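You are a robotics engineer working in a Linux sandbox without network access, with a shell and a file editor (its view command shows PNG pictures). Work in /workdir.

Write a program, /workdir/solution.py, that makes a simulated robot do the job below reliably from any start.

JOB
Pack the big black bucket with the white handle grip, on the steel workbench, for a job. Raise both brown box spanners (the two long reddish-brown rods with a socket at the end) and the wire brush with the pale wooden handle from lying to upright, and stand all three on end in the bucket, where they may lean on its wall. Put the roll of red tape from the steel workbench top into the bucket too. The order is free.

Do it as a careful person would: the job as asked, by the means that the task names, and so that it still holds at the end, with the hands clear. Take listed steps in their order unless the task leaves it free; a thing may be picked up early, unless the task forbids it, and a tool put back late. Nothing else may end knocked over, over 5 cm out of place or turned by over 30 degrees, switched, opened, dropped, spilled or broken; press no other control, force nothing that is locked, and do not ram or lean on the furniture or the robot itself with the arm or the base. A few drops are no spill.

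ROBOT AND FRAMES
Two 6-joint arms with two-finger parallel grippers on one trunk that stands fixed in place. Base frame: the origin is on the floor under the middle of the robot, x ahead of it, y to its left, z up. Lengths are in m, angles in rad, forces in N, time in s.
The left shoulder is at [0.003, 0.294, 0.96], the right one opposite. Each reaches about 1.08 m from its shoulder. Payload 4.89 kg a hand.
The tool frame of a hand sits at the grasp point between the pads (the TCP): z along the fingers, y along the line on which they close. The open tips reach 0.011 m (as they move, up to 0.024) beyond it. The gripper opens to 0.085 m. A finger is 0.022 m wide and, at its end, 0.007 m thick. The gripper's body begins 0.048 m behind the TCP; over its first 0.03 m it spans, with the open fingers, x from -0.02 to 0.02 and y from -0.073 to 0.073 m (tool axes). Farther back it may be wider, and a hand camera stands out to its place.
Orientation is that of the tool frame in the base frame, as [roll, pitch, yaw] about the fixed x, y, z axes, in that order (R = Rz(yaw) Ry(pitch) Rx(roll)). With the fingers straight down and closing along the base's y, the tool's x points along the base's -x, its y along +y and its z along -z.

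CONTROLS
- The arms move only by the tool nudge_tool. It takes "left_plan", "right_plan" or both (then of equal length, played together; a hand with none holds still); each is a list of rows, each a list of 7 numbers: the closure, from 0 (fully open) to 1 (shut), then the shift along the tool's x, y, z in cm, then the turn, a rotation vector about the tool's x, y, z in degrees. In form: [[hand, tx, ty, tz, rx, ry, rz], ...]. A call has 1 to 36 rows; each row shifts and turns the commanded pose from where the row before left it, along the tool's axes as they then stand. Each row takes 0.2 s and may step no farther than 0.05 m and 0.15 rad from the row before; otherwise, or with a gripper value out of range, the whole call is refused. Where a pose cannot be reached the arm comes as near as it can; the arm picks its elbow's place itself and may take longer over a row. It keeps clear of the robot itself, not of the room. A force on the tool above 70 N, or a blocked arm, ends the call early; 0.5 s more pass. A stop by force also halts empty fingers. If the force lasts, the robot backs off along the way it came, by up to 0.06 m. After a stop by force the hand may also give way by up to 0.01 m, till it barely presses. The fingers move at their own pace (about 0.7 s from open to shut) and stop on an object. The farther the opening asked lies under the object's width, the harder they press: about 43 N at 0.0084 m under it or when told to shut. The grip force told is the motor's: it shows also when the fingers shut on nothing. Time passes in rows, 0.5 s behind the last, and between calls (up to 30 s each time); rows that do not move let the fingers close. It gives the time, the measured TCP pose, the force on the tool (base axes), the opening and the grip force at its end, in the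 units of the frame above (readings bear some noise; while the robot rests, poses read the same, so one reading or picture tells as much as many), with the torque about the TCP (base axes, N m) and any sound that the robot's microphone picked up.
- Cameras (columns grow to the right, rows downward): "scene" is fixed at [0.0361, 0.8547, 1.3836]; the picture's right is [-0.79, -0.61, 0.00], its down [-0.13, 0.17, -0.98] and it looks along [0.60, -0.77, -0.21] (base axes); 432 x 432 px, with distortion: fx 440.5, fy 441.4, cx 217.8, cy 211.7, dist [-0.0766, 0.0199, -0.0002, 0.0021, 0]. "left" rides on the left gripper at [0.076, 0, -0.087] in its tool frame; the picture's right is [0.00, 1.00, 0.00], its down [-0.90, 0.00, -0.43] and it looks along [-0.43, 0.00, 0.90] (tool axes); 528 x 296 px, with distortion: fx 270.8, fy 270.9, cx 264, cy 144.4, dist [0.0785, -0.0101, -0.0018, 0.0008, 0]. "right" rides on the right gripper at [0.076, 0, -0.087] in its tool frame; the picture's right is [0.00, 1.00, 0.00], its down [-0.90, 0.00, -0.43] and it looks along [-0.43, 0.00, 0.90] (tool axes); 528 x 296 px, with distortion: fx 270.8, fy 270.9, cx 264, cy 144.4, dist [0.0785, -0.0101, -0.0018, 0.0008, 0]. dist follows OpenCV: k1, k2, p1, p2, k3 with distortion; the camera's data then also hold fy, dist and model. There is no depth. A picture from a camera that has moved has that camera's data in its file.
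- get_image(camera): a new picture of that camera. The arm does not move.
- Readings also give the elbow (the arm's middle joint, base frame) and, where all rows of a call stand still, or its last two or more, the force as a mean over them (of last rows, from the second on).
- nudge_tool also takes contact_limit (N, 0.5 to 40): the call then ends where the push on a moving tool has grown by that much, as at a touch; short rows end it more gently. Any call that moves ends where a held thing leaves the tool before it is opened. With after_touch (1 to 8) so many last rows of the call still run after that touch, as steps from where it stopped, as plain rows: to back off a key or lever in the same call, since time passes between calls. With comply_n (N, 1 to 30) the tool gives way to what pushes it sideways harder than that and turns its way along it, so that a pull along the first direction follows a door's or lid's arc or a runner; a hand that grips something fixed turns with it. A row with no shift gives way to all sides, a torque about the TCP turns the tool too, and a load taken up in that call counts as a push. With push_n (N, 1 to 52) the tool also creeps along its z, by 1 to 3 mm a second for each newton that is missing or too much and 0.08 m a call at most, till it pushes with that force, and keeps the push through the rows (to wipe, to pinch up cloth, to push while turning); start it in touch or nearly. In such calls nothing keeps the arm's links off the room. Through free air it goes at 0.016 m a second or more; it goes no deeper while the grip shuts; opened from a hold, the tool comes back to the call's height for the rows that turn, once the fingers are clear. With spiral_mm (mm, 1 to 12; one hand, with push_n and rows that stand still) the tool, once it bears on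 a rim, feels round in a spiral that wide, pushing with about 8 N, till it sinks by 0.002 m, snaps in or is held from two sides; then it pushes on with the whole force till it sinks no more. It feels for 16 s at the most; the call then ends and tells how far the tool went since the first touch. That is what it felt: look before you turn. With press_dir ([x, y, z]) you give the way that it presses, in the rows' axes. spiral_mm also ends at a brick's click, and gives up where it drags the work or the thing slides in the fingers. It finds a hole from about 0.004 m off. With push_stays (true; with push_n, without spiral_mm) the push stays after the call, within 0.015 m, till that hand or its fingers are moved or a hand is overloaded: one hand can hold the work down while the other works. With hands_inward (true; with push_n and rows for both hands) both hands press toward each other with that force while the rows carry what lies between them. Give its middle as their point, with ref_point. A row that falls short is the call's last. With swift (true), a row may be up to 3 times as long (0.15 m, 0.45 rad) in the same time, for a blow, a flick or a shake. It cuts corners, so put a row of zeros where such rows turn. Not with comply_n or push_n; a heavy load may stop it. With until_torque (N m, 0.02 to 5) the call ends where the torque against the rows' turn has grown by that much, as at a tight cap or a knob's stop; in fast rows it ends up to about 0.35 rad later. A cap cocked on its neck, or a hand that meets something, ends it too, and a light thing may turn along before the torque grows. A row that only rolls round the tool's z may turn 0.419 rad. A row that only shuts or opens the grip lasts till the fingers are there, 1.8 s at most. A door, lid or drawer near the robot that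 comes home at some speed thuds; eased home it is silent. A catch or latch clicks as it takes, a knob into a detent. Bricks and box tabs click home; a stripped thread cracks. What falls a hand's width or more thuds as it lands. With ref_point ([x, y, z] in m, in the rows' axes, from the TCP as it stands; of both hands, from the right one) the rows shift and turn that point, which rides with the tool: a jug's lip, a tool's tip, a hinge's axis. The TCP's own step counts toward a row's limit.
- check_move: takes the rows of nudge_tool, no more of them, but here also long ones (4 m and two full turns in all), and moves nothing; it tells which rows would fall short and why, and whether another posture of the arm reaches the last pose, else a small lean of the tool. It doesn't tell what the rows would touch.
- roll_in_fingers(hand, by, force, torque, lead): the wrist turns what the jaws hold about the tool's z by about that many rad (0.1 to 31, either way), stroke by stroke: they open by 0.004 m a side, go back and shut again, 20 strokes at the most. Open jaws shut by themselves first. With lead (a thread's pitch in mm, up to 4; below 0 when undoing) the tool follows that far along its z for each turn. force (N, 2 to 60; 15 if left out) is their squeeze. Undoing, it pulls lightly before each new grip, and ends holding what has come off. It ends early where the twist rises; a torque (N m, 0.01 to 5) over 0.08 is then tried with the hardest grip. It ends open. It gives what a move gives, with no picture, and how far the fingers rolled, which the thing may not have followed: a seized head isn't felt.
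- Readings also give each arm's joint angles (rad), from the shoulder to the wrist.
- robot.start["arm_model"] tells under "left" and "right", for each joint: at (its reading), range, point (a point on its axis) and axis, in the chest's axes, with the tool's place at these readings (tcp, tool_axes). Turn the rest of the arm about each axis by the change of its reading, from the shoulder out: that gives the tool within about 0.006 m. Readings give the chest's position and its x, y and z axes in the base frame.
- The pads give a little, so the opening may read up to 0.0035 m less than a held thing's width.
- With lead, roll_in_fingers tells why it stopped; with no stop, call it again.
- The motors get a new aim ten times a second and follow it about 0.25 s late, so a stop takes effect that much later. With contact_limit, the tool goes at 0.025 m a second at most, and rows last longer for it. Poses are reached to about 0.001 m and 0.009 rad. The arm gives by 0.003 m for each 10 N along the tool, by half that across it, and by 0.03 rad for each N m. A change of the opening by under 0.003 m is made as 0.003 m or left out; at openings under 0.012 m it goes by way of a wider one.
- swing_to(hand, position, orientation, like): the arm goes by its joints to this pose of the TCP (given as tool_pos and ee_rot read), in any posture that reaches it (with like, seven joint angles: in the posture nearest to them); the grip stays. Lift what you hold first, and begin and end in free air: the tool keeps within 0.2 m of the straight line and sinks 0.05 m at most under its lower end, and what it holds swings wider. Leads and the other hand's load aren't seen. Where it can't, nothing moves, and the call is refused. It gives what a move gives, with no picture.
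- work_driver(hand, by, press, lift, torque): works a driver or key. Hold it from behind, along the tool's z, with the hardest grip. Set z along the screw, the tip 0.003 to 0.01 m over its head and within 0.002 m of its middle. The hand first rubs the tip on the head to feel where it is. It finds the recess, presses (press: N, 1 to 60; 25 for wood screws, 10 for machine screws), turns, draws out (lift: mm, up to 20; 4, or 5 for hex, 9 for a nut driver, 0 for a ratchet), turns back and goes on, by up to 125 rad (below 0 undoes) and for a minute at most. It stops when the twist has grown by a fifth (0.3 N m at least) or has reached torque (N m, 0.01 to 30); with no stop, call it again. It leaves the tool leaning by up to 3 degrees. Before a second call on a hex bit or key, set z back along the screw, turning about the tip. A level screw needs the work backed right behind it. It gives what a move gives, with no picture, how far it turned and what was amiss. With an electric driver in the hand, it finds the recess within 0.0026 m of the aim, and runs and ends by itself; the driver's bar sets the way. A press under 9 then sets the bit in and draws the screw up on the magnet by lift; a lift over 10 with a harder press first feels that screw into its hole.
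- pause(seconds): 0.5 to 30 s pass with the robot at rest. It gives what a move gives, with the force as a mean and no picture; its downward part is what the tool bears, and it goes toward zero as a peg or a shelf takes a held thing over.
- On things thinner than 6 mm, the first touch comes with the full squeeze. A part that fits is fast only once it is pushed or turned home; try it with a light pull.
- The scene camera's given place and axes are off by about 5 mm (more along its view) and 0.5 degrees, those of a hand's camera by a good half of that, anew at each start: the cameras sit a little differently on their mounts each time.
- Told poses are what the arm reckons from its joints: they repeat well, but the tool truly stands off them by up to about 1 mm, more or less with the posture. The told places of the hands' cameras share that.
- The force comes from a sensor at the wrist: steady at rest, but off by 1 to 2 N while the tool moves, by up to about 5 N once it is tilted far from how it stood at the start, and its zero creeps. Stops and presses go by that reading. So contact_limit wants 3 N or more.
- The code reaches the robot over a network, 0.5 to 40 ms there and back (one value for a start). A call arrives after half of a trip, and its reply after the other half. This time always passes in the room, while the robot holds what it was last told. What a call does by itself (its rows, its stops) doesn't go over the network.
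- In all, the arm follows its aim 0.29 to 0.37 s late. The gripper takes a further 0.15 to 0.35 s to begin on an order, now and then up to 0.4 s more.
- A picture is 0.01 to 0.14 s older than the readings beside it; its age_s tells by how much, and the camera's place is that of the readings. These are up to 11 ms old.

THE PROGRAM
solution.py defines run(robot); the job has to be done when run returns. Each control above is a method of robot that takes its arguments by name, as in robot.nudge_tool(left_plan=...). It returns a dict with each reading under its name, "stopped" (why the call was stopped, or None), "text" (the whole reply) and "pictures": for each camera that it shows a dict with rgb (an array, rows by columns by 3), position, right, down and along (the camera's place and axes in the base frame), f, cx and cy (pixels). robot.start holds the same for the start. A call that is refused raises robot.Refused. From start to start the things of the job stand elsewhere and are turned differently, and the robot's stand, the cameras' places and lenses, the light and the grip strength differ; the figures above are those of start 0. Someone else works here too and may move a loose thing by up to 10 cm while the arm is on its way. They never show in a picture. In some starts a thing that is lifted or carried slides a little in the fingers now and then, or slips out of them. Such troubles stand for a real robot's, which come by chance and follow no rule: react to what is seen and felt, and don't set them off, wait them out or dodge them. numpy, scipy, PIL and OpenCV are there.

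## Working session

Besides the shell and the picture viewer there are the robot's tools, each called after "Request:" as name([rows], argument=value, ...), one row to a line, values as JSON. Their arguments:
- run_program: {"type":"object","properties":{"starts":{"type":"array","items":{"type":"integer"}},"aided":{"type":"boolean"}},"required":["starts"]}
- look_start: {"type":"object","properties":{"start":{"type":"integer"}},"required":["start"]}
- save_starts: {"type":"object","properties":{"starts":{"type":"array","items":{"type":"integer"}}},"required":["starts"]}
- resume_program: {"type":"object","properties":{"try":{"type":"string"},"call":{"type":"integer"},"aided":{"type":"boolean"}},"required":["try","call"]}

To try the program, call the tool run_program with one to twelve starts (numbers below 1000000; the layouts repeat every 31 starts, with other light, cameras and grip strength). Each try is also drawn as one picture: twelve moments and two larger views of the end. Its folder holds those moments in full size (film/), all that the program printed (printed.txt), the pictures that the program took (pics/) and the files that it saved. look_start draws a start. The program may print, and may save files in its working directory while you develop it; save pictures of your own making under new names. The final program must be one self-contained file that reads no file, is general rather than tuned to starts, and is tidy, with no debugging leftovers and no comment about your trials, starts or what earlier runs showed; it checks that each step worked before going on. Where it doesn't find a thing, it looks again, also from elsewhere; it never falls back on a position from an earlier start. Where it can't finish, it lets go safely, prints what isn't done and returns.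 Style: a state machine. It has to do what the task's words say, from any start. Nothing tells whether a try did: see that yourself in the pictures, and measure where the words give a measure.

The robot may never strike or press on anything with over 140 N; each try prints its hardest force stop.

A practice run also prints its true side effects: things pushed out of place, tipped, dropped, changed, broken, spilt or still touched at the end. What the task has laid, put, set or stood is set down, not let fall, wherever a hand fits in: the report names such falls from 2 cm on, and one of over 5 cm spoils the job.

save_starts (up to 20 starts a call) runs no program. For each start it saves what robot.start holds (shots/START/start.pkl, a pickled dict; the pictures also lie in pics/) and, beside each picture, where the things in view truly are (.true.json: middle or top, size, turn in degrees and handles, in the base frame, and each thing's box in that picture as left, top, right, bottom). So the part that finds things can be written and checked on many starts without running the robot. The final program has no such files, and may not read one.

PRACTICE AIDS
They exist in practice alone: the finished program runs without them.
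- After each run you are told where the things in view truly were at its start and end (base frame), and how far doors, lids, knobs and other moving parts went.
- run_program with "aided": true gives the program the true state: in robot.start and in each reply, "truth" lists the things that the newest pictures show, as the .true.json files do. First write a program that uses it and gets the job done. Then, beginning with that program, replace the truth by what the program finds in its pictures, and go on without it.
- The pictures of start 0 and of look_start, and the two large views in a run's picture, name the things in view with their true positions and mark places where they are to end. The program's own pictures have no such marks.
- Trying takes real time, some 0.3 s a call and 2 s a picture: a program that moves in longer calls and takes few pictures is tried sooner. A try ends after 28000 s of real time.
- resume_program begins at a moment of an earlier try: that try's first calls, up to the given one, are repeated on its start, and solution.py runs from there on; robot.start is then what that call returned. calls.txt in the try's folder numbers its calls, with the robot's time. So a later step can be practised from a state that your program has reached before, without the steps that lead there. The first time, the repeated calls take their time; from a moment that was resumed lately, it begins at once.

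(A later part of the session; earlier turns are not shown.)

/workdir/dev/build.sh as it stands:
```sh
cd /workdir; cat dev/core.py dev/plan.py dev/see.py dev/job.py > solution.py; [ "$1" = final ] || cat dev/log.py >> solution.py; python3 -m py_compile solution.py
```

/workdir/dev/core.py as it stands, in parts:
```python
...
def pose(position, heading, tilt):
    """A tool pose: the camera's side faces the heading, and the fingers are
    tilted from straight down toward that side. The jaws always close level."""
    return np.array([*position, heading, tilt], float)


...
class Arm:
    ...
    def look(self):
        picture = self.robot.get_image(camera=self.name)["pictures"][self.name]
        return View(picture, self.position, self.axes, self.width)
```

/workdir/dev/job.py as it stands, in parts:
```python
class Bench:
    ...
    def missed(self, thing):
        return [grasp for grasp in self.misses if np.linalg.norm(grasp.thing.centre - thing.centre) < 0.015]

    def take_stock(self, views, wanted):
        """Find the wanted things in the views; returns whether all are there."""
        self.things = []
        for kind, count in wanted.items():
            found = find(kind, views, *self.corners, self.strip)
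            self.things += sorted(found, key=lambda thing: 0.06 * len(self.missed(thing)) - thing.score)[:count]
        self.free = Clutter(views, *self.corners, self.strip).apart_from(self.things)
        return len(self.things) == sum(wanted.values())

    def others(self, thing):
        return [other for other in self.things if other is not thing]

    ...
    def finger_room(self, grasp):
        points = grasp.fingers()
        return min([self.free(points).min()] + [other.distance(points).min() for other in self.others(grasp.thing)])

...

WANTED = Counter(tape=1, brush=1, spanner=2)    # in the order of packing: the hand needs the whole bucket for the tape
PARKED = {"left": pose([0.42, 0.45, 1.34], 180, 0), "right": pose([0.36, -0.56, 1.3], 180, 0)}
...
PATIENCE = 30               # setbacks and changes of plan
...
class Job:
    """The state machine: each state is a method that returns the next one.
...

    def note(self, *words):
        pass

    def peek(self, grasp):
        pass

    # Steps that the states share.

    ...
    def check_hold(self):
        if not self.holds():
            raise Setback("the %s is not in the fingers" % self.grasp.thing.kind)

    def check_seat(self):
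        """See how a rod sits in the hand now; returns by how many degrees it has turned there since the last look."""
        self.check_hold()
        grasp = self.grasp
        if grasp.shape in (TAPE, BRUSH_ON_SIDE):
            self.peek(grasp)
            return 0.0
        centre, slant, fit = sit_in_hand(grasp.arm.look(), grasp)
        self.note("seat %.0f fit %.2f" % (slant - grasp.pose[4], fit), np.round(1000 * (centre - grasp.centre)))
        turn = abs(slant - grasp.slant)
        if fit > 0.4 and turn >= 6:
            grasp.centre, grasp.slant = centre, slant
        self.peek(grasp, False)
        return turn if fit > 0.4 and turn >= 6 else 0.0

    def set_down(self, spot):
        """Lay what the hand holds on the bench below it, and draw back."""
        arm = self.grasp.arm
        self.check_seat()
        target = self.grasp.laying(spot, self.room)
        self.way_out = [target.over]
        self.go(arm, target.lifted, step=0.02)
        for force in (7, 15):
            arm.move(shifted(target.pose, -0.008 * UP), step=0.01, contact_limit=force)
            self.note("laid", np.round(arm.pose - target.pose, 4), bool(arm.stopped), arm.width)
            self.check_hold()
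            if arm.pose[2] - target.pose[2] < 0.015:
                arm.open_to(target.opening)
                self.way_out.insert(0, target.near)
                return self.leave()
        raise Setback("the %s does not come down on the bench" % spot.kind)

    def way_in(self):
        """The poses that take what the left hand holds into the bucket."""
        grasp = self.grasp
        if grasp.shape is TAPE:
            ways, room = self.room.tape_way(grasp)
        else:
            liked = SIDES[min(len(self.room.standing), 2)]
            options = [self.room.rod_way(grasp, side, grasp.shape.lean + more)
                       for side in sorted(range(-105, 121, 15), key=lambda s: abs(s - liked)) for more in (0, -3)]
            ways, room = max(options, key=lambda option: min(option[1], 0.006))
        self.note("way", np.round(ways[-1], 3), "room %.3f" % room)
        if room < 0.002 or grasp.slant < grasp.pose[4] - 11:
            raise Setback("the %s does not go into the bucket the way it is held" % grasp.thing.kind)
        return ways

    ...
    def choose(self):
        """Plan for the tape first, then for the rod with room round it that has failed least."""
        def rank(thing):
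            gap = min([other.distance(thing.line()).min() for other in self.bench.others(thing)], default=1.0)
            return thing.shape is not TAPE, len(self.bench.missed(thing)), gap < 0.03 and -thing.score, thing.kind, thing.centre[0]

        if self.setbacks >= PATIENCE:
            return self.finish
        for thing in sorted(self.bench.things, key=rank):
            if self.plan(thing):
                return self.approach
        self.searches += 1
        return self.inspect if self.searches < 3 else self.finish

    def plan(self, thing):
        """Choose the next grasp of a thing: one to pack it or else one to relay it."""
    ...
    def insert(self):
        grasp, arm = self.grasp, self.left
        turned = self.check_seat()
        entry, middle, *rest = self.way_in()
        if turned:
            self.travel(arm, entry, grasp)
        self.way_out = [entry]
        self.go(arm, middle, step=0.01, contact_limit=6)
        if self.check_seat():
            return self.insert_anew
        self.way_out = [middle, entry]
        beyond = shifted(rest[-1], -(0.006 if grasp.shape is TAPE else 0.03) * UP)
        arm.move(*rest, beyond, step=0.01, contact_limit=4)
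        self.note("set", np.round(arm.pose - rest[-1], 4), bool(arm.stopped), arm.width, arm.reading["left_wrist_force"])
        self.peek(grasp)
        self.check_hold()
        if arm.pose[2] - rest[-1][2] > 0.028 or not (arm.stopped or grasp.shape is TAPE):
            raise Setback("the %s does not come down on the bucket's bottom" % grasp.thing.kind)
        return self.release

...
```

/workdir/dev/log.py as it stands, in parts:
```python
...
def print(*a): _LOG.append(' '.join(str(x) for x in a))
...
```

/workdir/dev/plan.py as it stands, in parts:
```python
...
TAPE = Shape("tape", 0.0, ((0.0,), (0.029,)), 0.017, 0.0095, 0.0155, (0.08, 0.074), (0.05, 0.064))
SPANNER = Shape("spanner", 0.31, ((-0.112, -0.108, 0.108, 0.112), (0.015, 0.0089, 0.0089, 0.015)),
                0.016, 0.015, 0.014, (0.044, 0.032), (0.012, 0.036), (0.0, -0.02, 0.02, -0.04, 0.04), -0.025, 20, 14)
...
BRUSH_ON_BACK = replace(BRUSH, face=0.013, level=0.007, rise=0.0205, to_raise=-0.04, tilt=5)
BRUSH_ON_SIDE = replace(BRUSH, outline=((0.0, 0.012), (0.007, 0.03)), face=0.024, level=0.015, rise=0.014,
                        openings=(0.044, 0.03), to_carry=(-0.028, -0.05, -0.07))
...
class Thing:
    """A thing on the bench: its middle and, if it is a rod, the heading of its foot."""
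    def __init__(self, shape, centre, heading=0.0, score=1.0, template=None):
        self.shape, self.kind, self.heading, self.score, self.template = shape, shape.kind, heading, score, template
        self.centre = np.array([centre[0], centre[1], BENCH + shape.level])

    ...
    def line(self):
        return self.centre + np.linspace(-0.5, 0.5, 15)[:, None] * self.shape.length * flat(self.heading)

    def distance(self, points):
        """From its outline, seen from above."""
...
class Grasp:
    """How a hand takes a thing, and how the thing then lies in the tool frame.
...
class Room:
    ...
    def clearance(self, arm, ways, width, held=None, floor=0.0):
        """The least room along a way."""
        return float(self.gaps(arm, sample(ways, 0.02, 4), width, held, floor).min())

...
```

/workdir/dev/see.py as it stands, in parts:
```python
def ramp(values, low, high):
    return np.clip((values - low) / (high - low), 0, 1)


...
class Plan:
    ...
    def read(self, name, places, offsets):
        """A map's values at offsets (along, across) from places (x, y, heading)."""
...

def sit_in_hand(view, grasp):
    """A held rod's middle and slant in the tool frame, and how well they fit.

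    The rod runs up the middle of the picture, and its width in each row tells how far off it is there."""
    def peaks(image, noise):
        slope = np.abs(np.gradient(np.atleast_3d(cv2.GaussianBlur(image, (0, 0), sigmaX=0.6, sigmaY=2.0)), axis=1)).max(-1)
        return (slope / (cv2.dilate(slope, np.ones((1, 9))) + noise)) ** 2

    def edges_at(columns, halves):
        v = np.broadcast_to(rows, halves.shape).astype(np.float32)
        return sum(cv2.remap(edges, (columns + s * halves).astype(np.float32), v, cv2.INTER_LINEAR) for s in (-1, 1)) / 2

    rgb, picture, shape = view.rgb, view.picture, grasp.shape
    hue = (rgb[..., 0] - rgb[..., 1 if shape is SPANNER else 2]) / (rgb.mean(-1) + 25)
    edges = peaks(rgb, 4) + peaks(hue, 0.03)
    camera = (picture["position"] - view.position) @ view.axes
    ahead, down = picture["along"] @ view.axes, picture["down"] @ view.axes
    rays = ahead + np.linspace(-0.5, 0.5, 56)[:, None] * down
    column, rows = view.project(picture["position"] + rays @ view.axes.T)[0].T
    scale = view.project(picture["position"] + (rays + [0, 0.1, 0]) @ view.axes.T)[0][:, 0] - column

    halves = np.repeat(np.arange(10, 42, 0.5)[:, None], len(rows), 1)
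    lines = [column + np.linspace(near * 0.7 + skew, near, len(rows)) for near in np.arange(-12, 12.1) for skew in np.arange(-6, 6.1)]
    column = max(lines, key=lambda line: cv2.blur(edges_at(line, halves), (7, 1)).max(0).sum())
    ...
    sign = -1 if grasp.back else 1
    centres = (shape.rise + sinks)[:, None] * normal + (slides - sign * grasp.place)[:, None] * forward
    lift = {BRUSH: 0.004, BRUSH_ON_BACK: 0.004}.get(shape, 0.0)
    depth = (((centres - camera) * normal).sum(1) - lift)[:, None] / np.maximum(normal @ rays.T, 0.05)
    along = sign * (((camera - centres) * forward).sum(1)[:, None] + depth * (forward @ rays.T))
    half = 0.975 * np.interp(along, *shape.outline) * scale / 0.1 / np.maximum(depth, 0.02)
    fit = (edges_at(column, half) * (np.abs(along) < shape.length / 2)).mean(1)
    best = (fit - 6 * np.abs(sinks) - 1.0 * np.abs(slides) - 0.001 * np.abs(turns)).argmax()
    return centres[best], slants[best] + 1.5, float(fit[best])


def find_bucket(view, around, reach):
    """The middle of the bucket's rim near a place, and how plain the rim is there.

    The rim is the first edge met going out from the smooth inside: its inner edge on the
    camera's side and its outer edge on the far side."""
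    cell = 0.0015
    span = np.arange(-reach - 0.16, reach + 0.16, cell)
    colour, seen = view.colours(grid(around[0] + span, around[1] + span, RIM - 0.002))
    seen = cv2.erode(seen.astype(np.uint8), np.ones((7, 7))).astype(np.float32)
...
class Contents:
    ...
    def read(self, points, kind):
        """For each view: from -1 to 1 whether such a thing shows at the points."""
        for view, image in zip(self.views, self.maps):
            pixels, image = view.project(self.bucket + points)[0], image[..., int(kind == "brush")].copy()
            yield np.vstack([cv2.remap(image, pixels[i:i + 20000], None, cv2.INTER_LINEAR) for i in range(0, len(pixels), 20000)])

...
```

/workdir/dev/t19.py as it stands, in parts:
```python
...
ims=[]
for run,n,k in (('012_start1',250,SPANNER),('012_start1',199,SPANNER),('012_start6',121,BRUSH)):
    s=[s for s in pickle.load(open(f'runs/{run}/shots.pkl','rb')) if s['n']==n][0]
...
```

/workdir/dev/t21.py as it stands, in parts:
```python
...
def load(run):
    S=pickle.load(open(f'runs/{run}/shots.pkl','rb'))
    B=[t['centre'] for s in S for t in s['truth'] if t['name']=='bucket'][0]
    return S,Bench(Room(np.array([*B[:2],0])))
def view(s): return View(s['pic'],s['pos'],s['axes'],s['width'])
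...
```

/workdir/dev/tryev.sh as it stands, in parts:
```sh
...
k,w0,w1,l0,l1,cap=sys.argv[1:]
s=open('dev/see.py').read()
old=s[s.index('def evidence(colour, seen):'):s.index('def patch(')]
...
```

View /workdir/v/a.png

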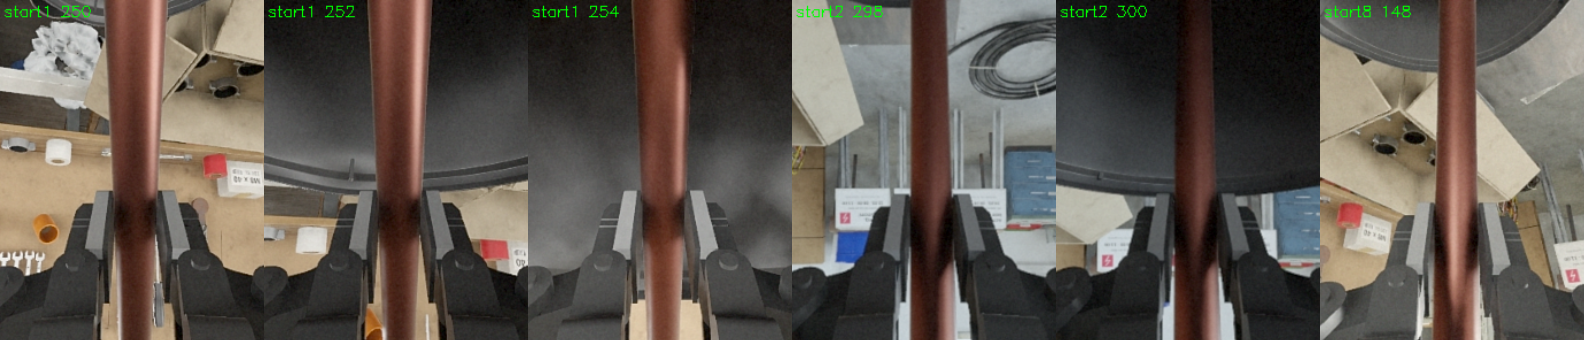

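```bash
cd /workdir; cat > dev/t25.py <<'E'
import sys;sys.path.insert(0,'dev')
from t21 import *
from t20 import L
src=open('dev/see.py').read(); f=src[src.index('def sit_in_hand'):src.index('def find_bucket')].replace("    return centres[best]","    G.update(locals())\n    return centres[best]")
G={}; exec(f)
ims=[]
for run,n in (('012_start1',250),('012_start1',254),('015_start15',180),('015_start3',91)):
    S=pickle.load(open(f'runs/{run}/shots.pkl','rb')); s=min(S,key=lambda s:abs(s['n']-n))
    g=Grasp(L,Thing(SPANNER,(0,0)),0,40,SPANNER.to_raise,.04); print(sit_in_hand(view(s),g))
    e=cv2.resize(np.dstack([np.clip(G['edges']*130,0,255).astype(np.uint8)]*3),None,fx=3,fy=3)
    for c,r,h in zip(G['column'],G['rows'],G['half'][G['best']]):
        for x,col in((c,(0,255,0)),(c-h,(255,0,0)),(c+h,(255,0,0))): cv2.circle(e,(int(3*x+1),int(3*r+1)),1,col,-1)
    ims.append(e[:,3*210:3*320])
Image.fromarray(np.hstack(ims)).save('v/a.png')
E
python3 dev/t25.py
```

```text
(array([0.01457917, 0.        , 0.02713757]), np.float64(27.5), 0.5638046860694885)
(array([0.0207245 , 0.        , 0.02440277]), np.float64(12.5), 0.7108498215675354)
(array([0.00451404, 0.        , 0.05352218]), np.float64(62.5), 0.5701918601989746)
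(array([0.0073212 , 0.        , 0.03835883]), np.float64(30.5), 0.7837076783180237)
```

View /workdir/v/a.png

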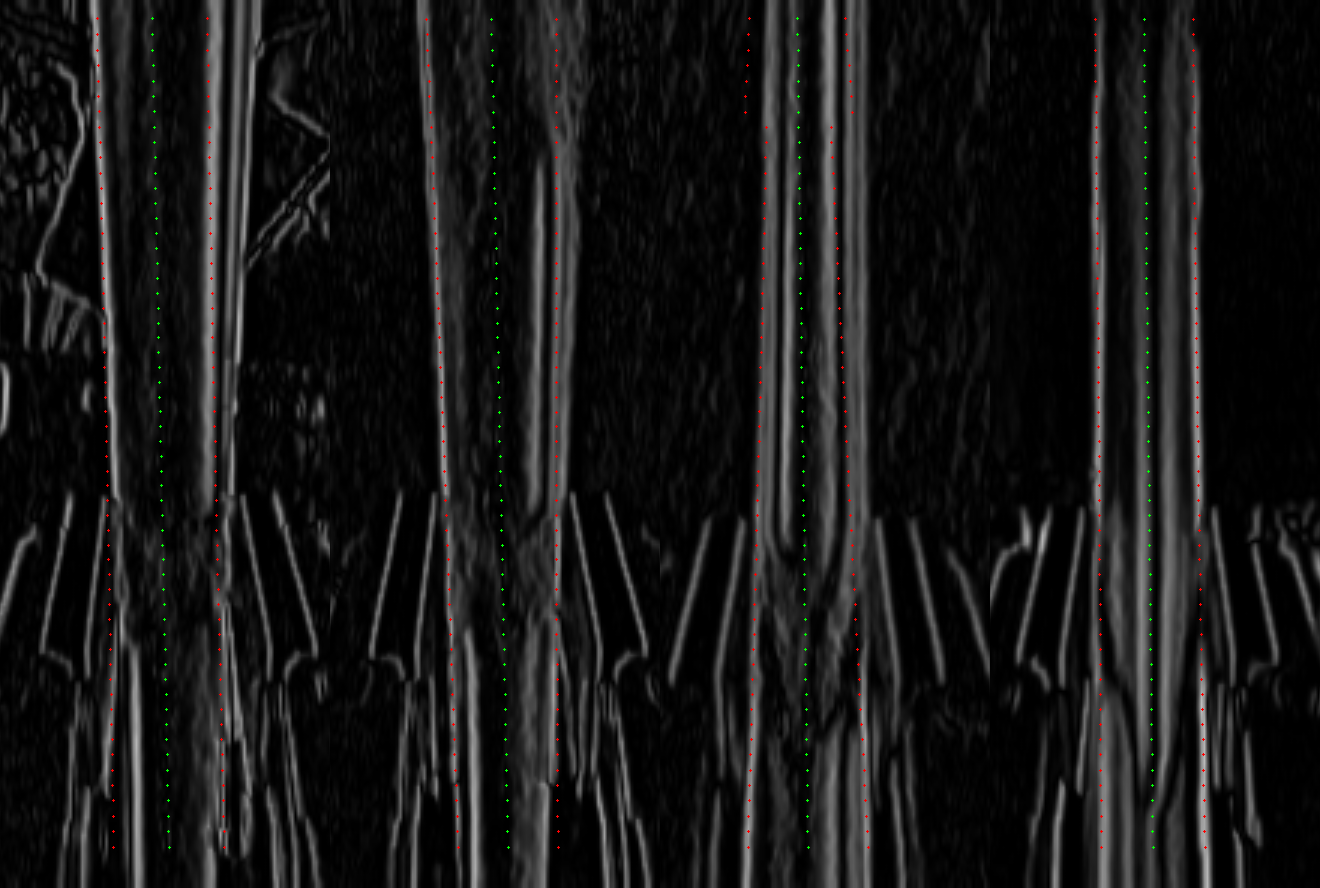

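```bash
cd /workdir; python3 - <<'E'
s=open('dev/see.py').read()
s=s.replace('''    def edges_at(columns, halves):
        v = np.broadcast_to(rows, halves.shape).astype(np.float32)
        return sum(cv2.remap(edges, (columns + s * halves).astype(np.float32), v, cv2.INTER_LINEAR) for s in (-1, 1)) / 2
''','''    def edges_at(columns, halves):
        """An edge with more of the shaft beyond it is only a gleam."""
        v = np.broadcast_to(rows, halves.shape).astype(np.float32)
        return sum(weight * cv2.remap(image, (columns + s * (halves + beyond)).astype(np.float32), v, cv2.INTER_LINEAR)
                   for s in (-1, 1) for image, beyond, weight in ((edges, 0, 0.5), (shaft, 3.5, -0.4)))
''').replace('''    edges = peaks(rgb, 4) + peaks(hue, 0.03)
''','''    edges, shaft = peaks(rgb, 4) + peaks(hue, 0.03), ramp(cv2.blur(hue, (3, 5)), 0.22, 0.34) * (shape is SPANNER)
''')
open('dev/see.py','w').write(s)
E
sh dev/build.sh; python3 dev/t24.py
```

```text
lift 42 unturned err [-4.   -3.05  2.    4.   10.  ] fit [0.7   0.721 0.89 ]
   turned: [('012_start4', 144, 's', 18, 15, 0.78), ('012_start4', 194, 's', 18, 15, 0.79)]
entry 37 unturned err [-4.  -3.  -0.5  4.   4. ] fit [0.61 0.77 0.88]
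   turned: [('012_start1', 250, 's', -44, -43, 0.77), ('012_start2', 298, 's', 0, 8, 1.06), ('012_start4', 146, 's', 18, 15, 1.04), ('012_start4', 196, 's', 16, 15, 0.93), ('015_start8', 148, 's', 2, 9, 0.97)]
mid 45 unturned err [-10. -10.  -2.   2.   3.] fit [0.13  0.672 0.78 ]
   turned: [('012_start1', 252, 's', -52, -43, 0.73), ('012_start1', 254, 's', -40, -42, 0.76), ('012_start2', 300, 's', 2, 16, 0.75), ('012_start2', 377, 's', 0, 6, 0.79), ('012_start4', 148, 's', 16, 15, 0.7), ('012_start4', 150, 's', -6, 15, 0.13), ('012_start4', 198, 's', 16, 14, 0.71), ('012_start4', 200, 's', 12, 15, 0.25), ('015_start8', 151, 's', 2, 6, 0.83)]
```

```bash
cd /workdir; python3 - <<'E'
import re
s=open('dev/job.py').read()
# drop dev hooks
s=s.replace('''    def note(self, *words):
        pass

    def peek(self, grasp):
        pass

''','')
s='\n'.join(l for l in s.split('\n') if not re.match(r'\s*(self\.note\(|self\.peek\(|g = self\.grasp$)',l))
old=s[s.index('    def check_seat(self):'):s.index('    def set_down(')]
s=s.replace(old,'''    def check_seat(self, least=13):
        """See how a rod sits in the hand; returns whether it has turned there by so many degrees since the last look."""
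        self.check_hold()
        grasp = self.grasp
        if grasp.shape in (TAPE, BRUSH_ON_SIDE):
            return False
        centre, slant, fit = sit_in_hand(grasp.arm.look(), grasp)
        turned = fit > 0.6 and abs(slant - grasp.slant) >= least
        if turned:
            grasp.centre, grasp.slant = centre, slant
        return turned

''')
s=s.replace("turned = self.check_seat()\n        entry","turned = self.check_seat(least=7)\n        entry")
s=s.replace('''        if room < 0.002 or grasp.slant < grasp.pose[4] - 11:
''','''        turn = grasp.slant - grasp.pose[4]
        if room < (0.002 if turn else -0.008) or turn < -11:
''')
s=s.replace("WANTED = Counter(tape=1, brush=1, spanner=2)","WANTED = Counter(tape=1, spanner=2, brush=1)")
old=s[s.index('        """Plan for the tape first, then'):s.index('        if self.setbacks >= PATIENCE:\n            return self.finish\n        for thing')]
s=s.replace(old,'''        """Plan for the next thing in the order, but put off a rod that has failed or lies under another."""
        def rank(thing):
            under = any(other.score > thing.score and other.distance(thing.line()).min() < 0 for other in self.bench.others(thing))
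            return thing.shape is not TAPE, len(self.bench.missed(thing)), under, list(WANTED).index(thing.kind), thing.centre[0]

''')
s=s.replace('''        """Find the wanted things in the views; returns whether all are there."""''','''        """Find the wanted things in the views; returns whether all show plainly."""''')
s=s.replace("return len(self.things) == sum(wanted.values())","return sum(thing.score > 0.56 for thing in self.things) == sum(wanted.values())")
open('dev/job.py','w').write(s)
p=open('dev/plan.py').read()
p=p.replace("shape, shape.kind, heading, score, template","shape, shape.kind, heading % 360, score, template")
open('dev/plan.py','w').write(p)
E
cat > dev/log.py <<'E'

import pickle as _pk, traceback as _tb
np.set_printoptions(suppress=True, precision=4, linewidth=200)
_K={'box spanner':'spanner','wire brush':'brush','insulating tape':'tape','bucket':'bucket'}
import builtins as _bi
_LOG=[]; _S={}
def print(*a): _LOG.append(' '.join(str(x) for x in a))
def _note(*w): print('[%d %.0fs]'%(_S['spy'].n,_S['spy'].t),*w)
_LIE={BRUSH_ON_BACK:' BACK',BRUSH_ON_SIDE:' SIDE'}
def _t(t): return t and '%s%s (%.3f %.3f) %.0f s%.2f'%(t.kind,_LIE.get(t.shape,''),*t.centre[:2],t.heading,t.score)
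class _Spy:
    def __init__(s,r): s._r=r; s.n=0; s.t=0; s.truth=[]; s.shots=[]; s.last=r.start; s.known={}; s.state=''
    def __getattr__(s,k):
        v=getattr(s._r,k)
        if k in('start','Refused') or not callable(v): return v
        def f(**kw):
            o=v(**kw); s.n+=1; s.t=o.get('time',s.t)
            if 'time' in o: s.last=o
            if o.get('stopped'):
                a='left' if 'left_plan' in kw else 'right'
                print('   !! call' if 'contact_limit' not in kw else '   .. touch',s.n,o['stopped'][:60],o[a+'_tool_pos'],o[a+'_wrist_force'])
            snd=[l for l in o.get('text','').split('\n') if 'sound' in l or 'heard' in l or 'thud' in l]
            if snd: print('   ~~ call',s.n,snd)
            if k=='get_image':
                s.truth=[t for t in o.get('truth') or [] if t['name'] in _K]
                c=kw['camera']
                if c!='scene': s.shots.append(dict(n=s.n,cam=c,pic=o['pictures'][c],pos=np.array(s.last[c+'_tool_pos']),axes=Rotation.from_euler('xyz',s.last[c+'_ee_rot']).as_matrix(),width=s.last[c+'_gripper_width'],truth=s.truth,state=s.state))
                for t in s.truth:
                    key=(tuple(t['centre']),t['yaw'],t['tilt'])
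                    old=s.known.setdefault(t['name'],[])
                    if not any(np.abs(np.array(key[0])-o_[0]).max()<0.003 and abs(key[2]-o_[2])<2 for o_ in old):
                        old.append(key); print('      T',s.n,_K[t['name']],t['centre'],'yaw',t['yaw'],'tilt',t['tilt'],t['foot_top_z'])
            return o
        return f
def _after(owner,name,tell):
    f=owner[name] if isinstance(owner,dict) else getattr(owner,name)
    def g(*a,**k):
        o=f(*a,**k); w=tell(o,*a,**k)
        if w: _note(name,w)
        return o
    owner.__setitem__(name,g) if isinstance(owner,dict) else setattr(owner,name,g)
def _state(name):
    f=getattr(Job,name)
    def g(s): _S['spy'].state=name; _note('==',name); return f(s)
    setattr(Job,name,g)
for _n in 'locate_bucket inspect survey search choose approach grip relay carry insert insert_anew release recover let_go finish'.split(): _state(_n)
_G=globals()
_after(_G,'find_bucket',lambda o,*a:'%s %.2f'%(o[0][:2],o[1]))
_after(_G,'find_again',lambda o,t,*a,**k:'%s %s %s'%('close' if k.get('close') else 'over',_t(o),o and np.round(1000*(o.centre-t.centre)[:2])))
_after(_G,'find',lambda o,*a,**k:str([_t(t) for t in o]))
_after(_G,'sit_in_hand',lambda o,v,g:'%.0f fit %.2f %s'%(o[1]-g.pose[4],o[2],np.round(1000*(o[0]-g.centre))))
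_after(Contents,'tape',lambda o,*a:'%s %.2f'%(np.round(o[0],3).tolist(),o[1]))
_after(Contents,'rod',lambda o,s,sh:'%s %s %.2f'%(sh.kind,np.round(o[0],3).tolist(),o[1]))
_after(Job,'plan',lambda o,s,t:'%s %s %s place %s open %s room %.3f fingers %.3f -> %s'%(s.grasp.arm.name,_t(t),np.round(s.grasp.pose,3),s.grasp.place,s.grasp.opening,s.grasp.room,s.bench.finger_room(s.grasp),_t(s.spot)) if o else 'NONE for '+_t(t))
_after(Job,'way_in',lambda o,s:'%s room %.3f'%(np.round(o[-1],3),s.room.clearance(s.left,o[1:],.07 if s.grasp.shape is TAPE else s.grasp.opening)))
_after(Arm,'open_to',lambda o,s,w:w==0 and 'width %.4f at %s'%(s.width,np.round(s.pose,3)))
def run(robot):
    _S['spy']=spy=_Spy(robot); j=Job(spy)
    try: j.run()
    except Exception: _tb.print_exc(); print(_tb.format_exc())
    _pk.dump(spy.shots,open('shots.pkl','wb'))
    open('log.txt','w').write('\n'.join(_LOG)+'\n')
    _bi.print('packed',sum(j.packed.values()),'setbacks',j.setbacks,'CRASH' if any('Traceback' in l for l in _LOG) else '')
E
sh dev/build.sh; grep -n "note\|peek\|LIE" dev/job.py; sed -n '/def choose/,/def grip/p' dev/job.py; grep -h " over " runs/015*/log.txt | grep -o "over [a-z]* at ([-0-9., ]*) [0-9]* s[0-9.]*" | awk '{print $2,$NF}' | sort | awk '{a[$1]=a[$1]" "$2} END{for(k in a) print k, substr(a[k],1,80)}';  grep -h " close " runs/015*/log.txt | awk '{print $4,$NF}' | sort | awk '{a[$1]=a[$1]" "$2} END{for(k in a) print k, substr(a[k],1,80)}'
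```

```text
    def choose(self):
        """Plan for the next thing in the order, but put off a rod that has failed or lies under another."""
        def rank(thing):
            under = any(other.score > thing.score and other.distance(thing.line()).min() < 0 for other in self.bench.others(thing))
            return thing.shape is not TAPE, len(self.bench.missed(thing)), under, list(WANTED).index(thing.kind), thing.centre[0]

        if self.setbacks >= PATIENCE:
            return self.finish
        for thing in sorted(self.bench.things, key=rank):
            if self.plan(thing):
                return self.approach
        self.searches += 1
        return self.inspect if self.searches < 3 else self.finish

    def plan(self, thing):
        """Choose the next grasp of a thing: one to pack it or else one to relay it."""
        direct = self.bench.grasps(self.left, thing, True)
        choice = (direct[0], None) if direct else None
        if not direct or self.bench.finger_room(direct[0]) < 0.002 or len(self.bench.missed(thing)) % 3 == 2:
            choice = self.bench.relay(self.right, self.left, thing) or choice or self.bench.relay(self.left, self.left, thing)
        if choice:
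            self.grasp, self.spot = choice
        return bool(choice)

    def approach(self):
        """Go over the thing and look whether it still lies as it did."""
        grasp, bench = self.grasp, self.bench
        arm, thing = grasp.arm, grasp.thing
        self.park(self.right if arm is self.left else self.left)
        arm.open_to(grasp.opening)
        self.travel(arm, grasp.over)
        view = arm.look()
        same = find_again(thing, view, bench.strip, close=False)
        near = [found for found in find(thing.kind, [view], thing.centre - 0.13, thing.centre + 0.13, bench.strip)
                if all(other.distance(found.line()).mean() > 0.005 for other in bench.others(thing))]
        if same and not (near and near[0].score > same.score + 0.1):
            bench.swap(thing, same)
            self.grasp = grasp.of(same, self.room)
            return self.grip
        if not near:
            bench.misses.append(grasp)
            raise Setback("the %s is no longer there" % thing)
        self.setbacks += 1
        bench.swap(thing, near[0])
        return self.choose

    def grip(self):
tape  s0.67 s0.71 s0.72 s0.72 s0.74 s0.75 s0.76 s0.76 s0.77 s0.79 s0.83 s0.84
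spanner  s0.62 s0.62 s0.68 s0.69 s0.70 s0.70 s0.71 s0.72 s0.73 s0.74 s0.74 s0.74 s0.74 s
brush  s0.45 s0.59 s0.76 s0.76 s0.81 s0.81 s0.82 s0.83 s0.85 s0.86 s0.87 s0.88 s0.89 s
tape  s0.46 s0.54 s0.60 s0.65 s0.67 s0.68 s0.68 s0.69 s0.75 s0.75 s0.82 s0.82
spanner  s0.75 s0.77 s0.78 s0.79 s0.79 s0.79 s0.80 s0.80 s0.81 s0.81 s0.81 s0.81 s0.82 s
None  None None
brush  s0.49 s0.52 s0.72 s0.72 s0.78 s0.78 s0.79 s0.85 s0.85 s0.87 s0.87 s0.88 s0.89 s
```

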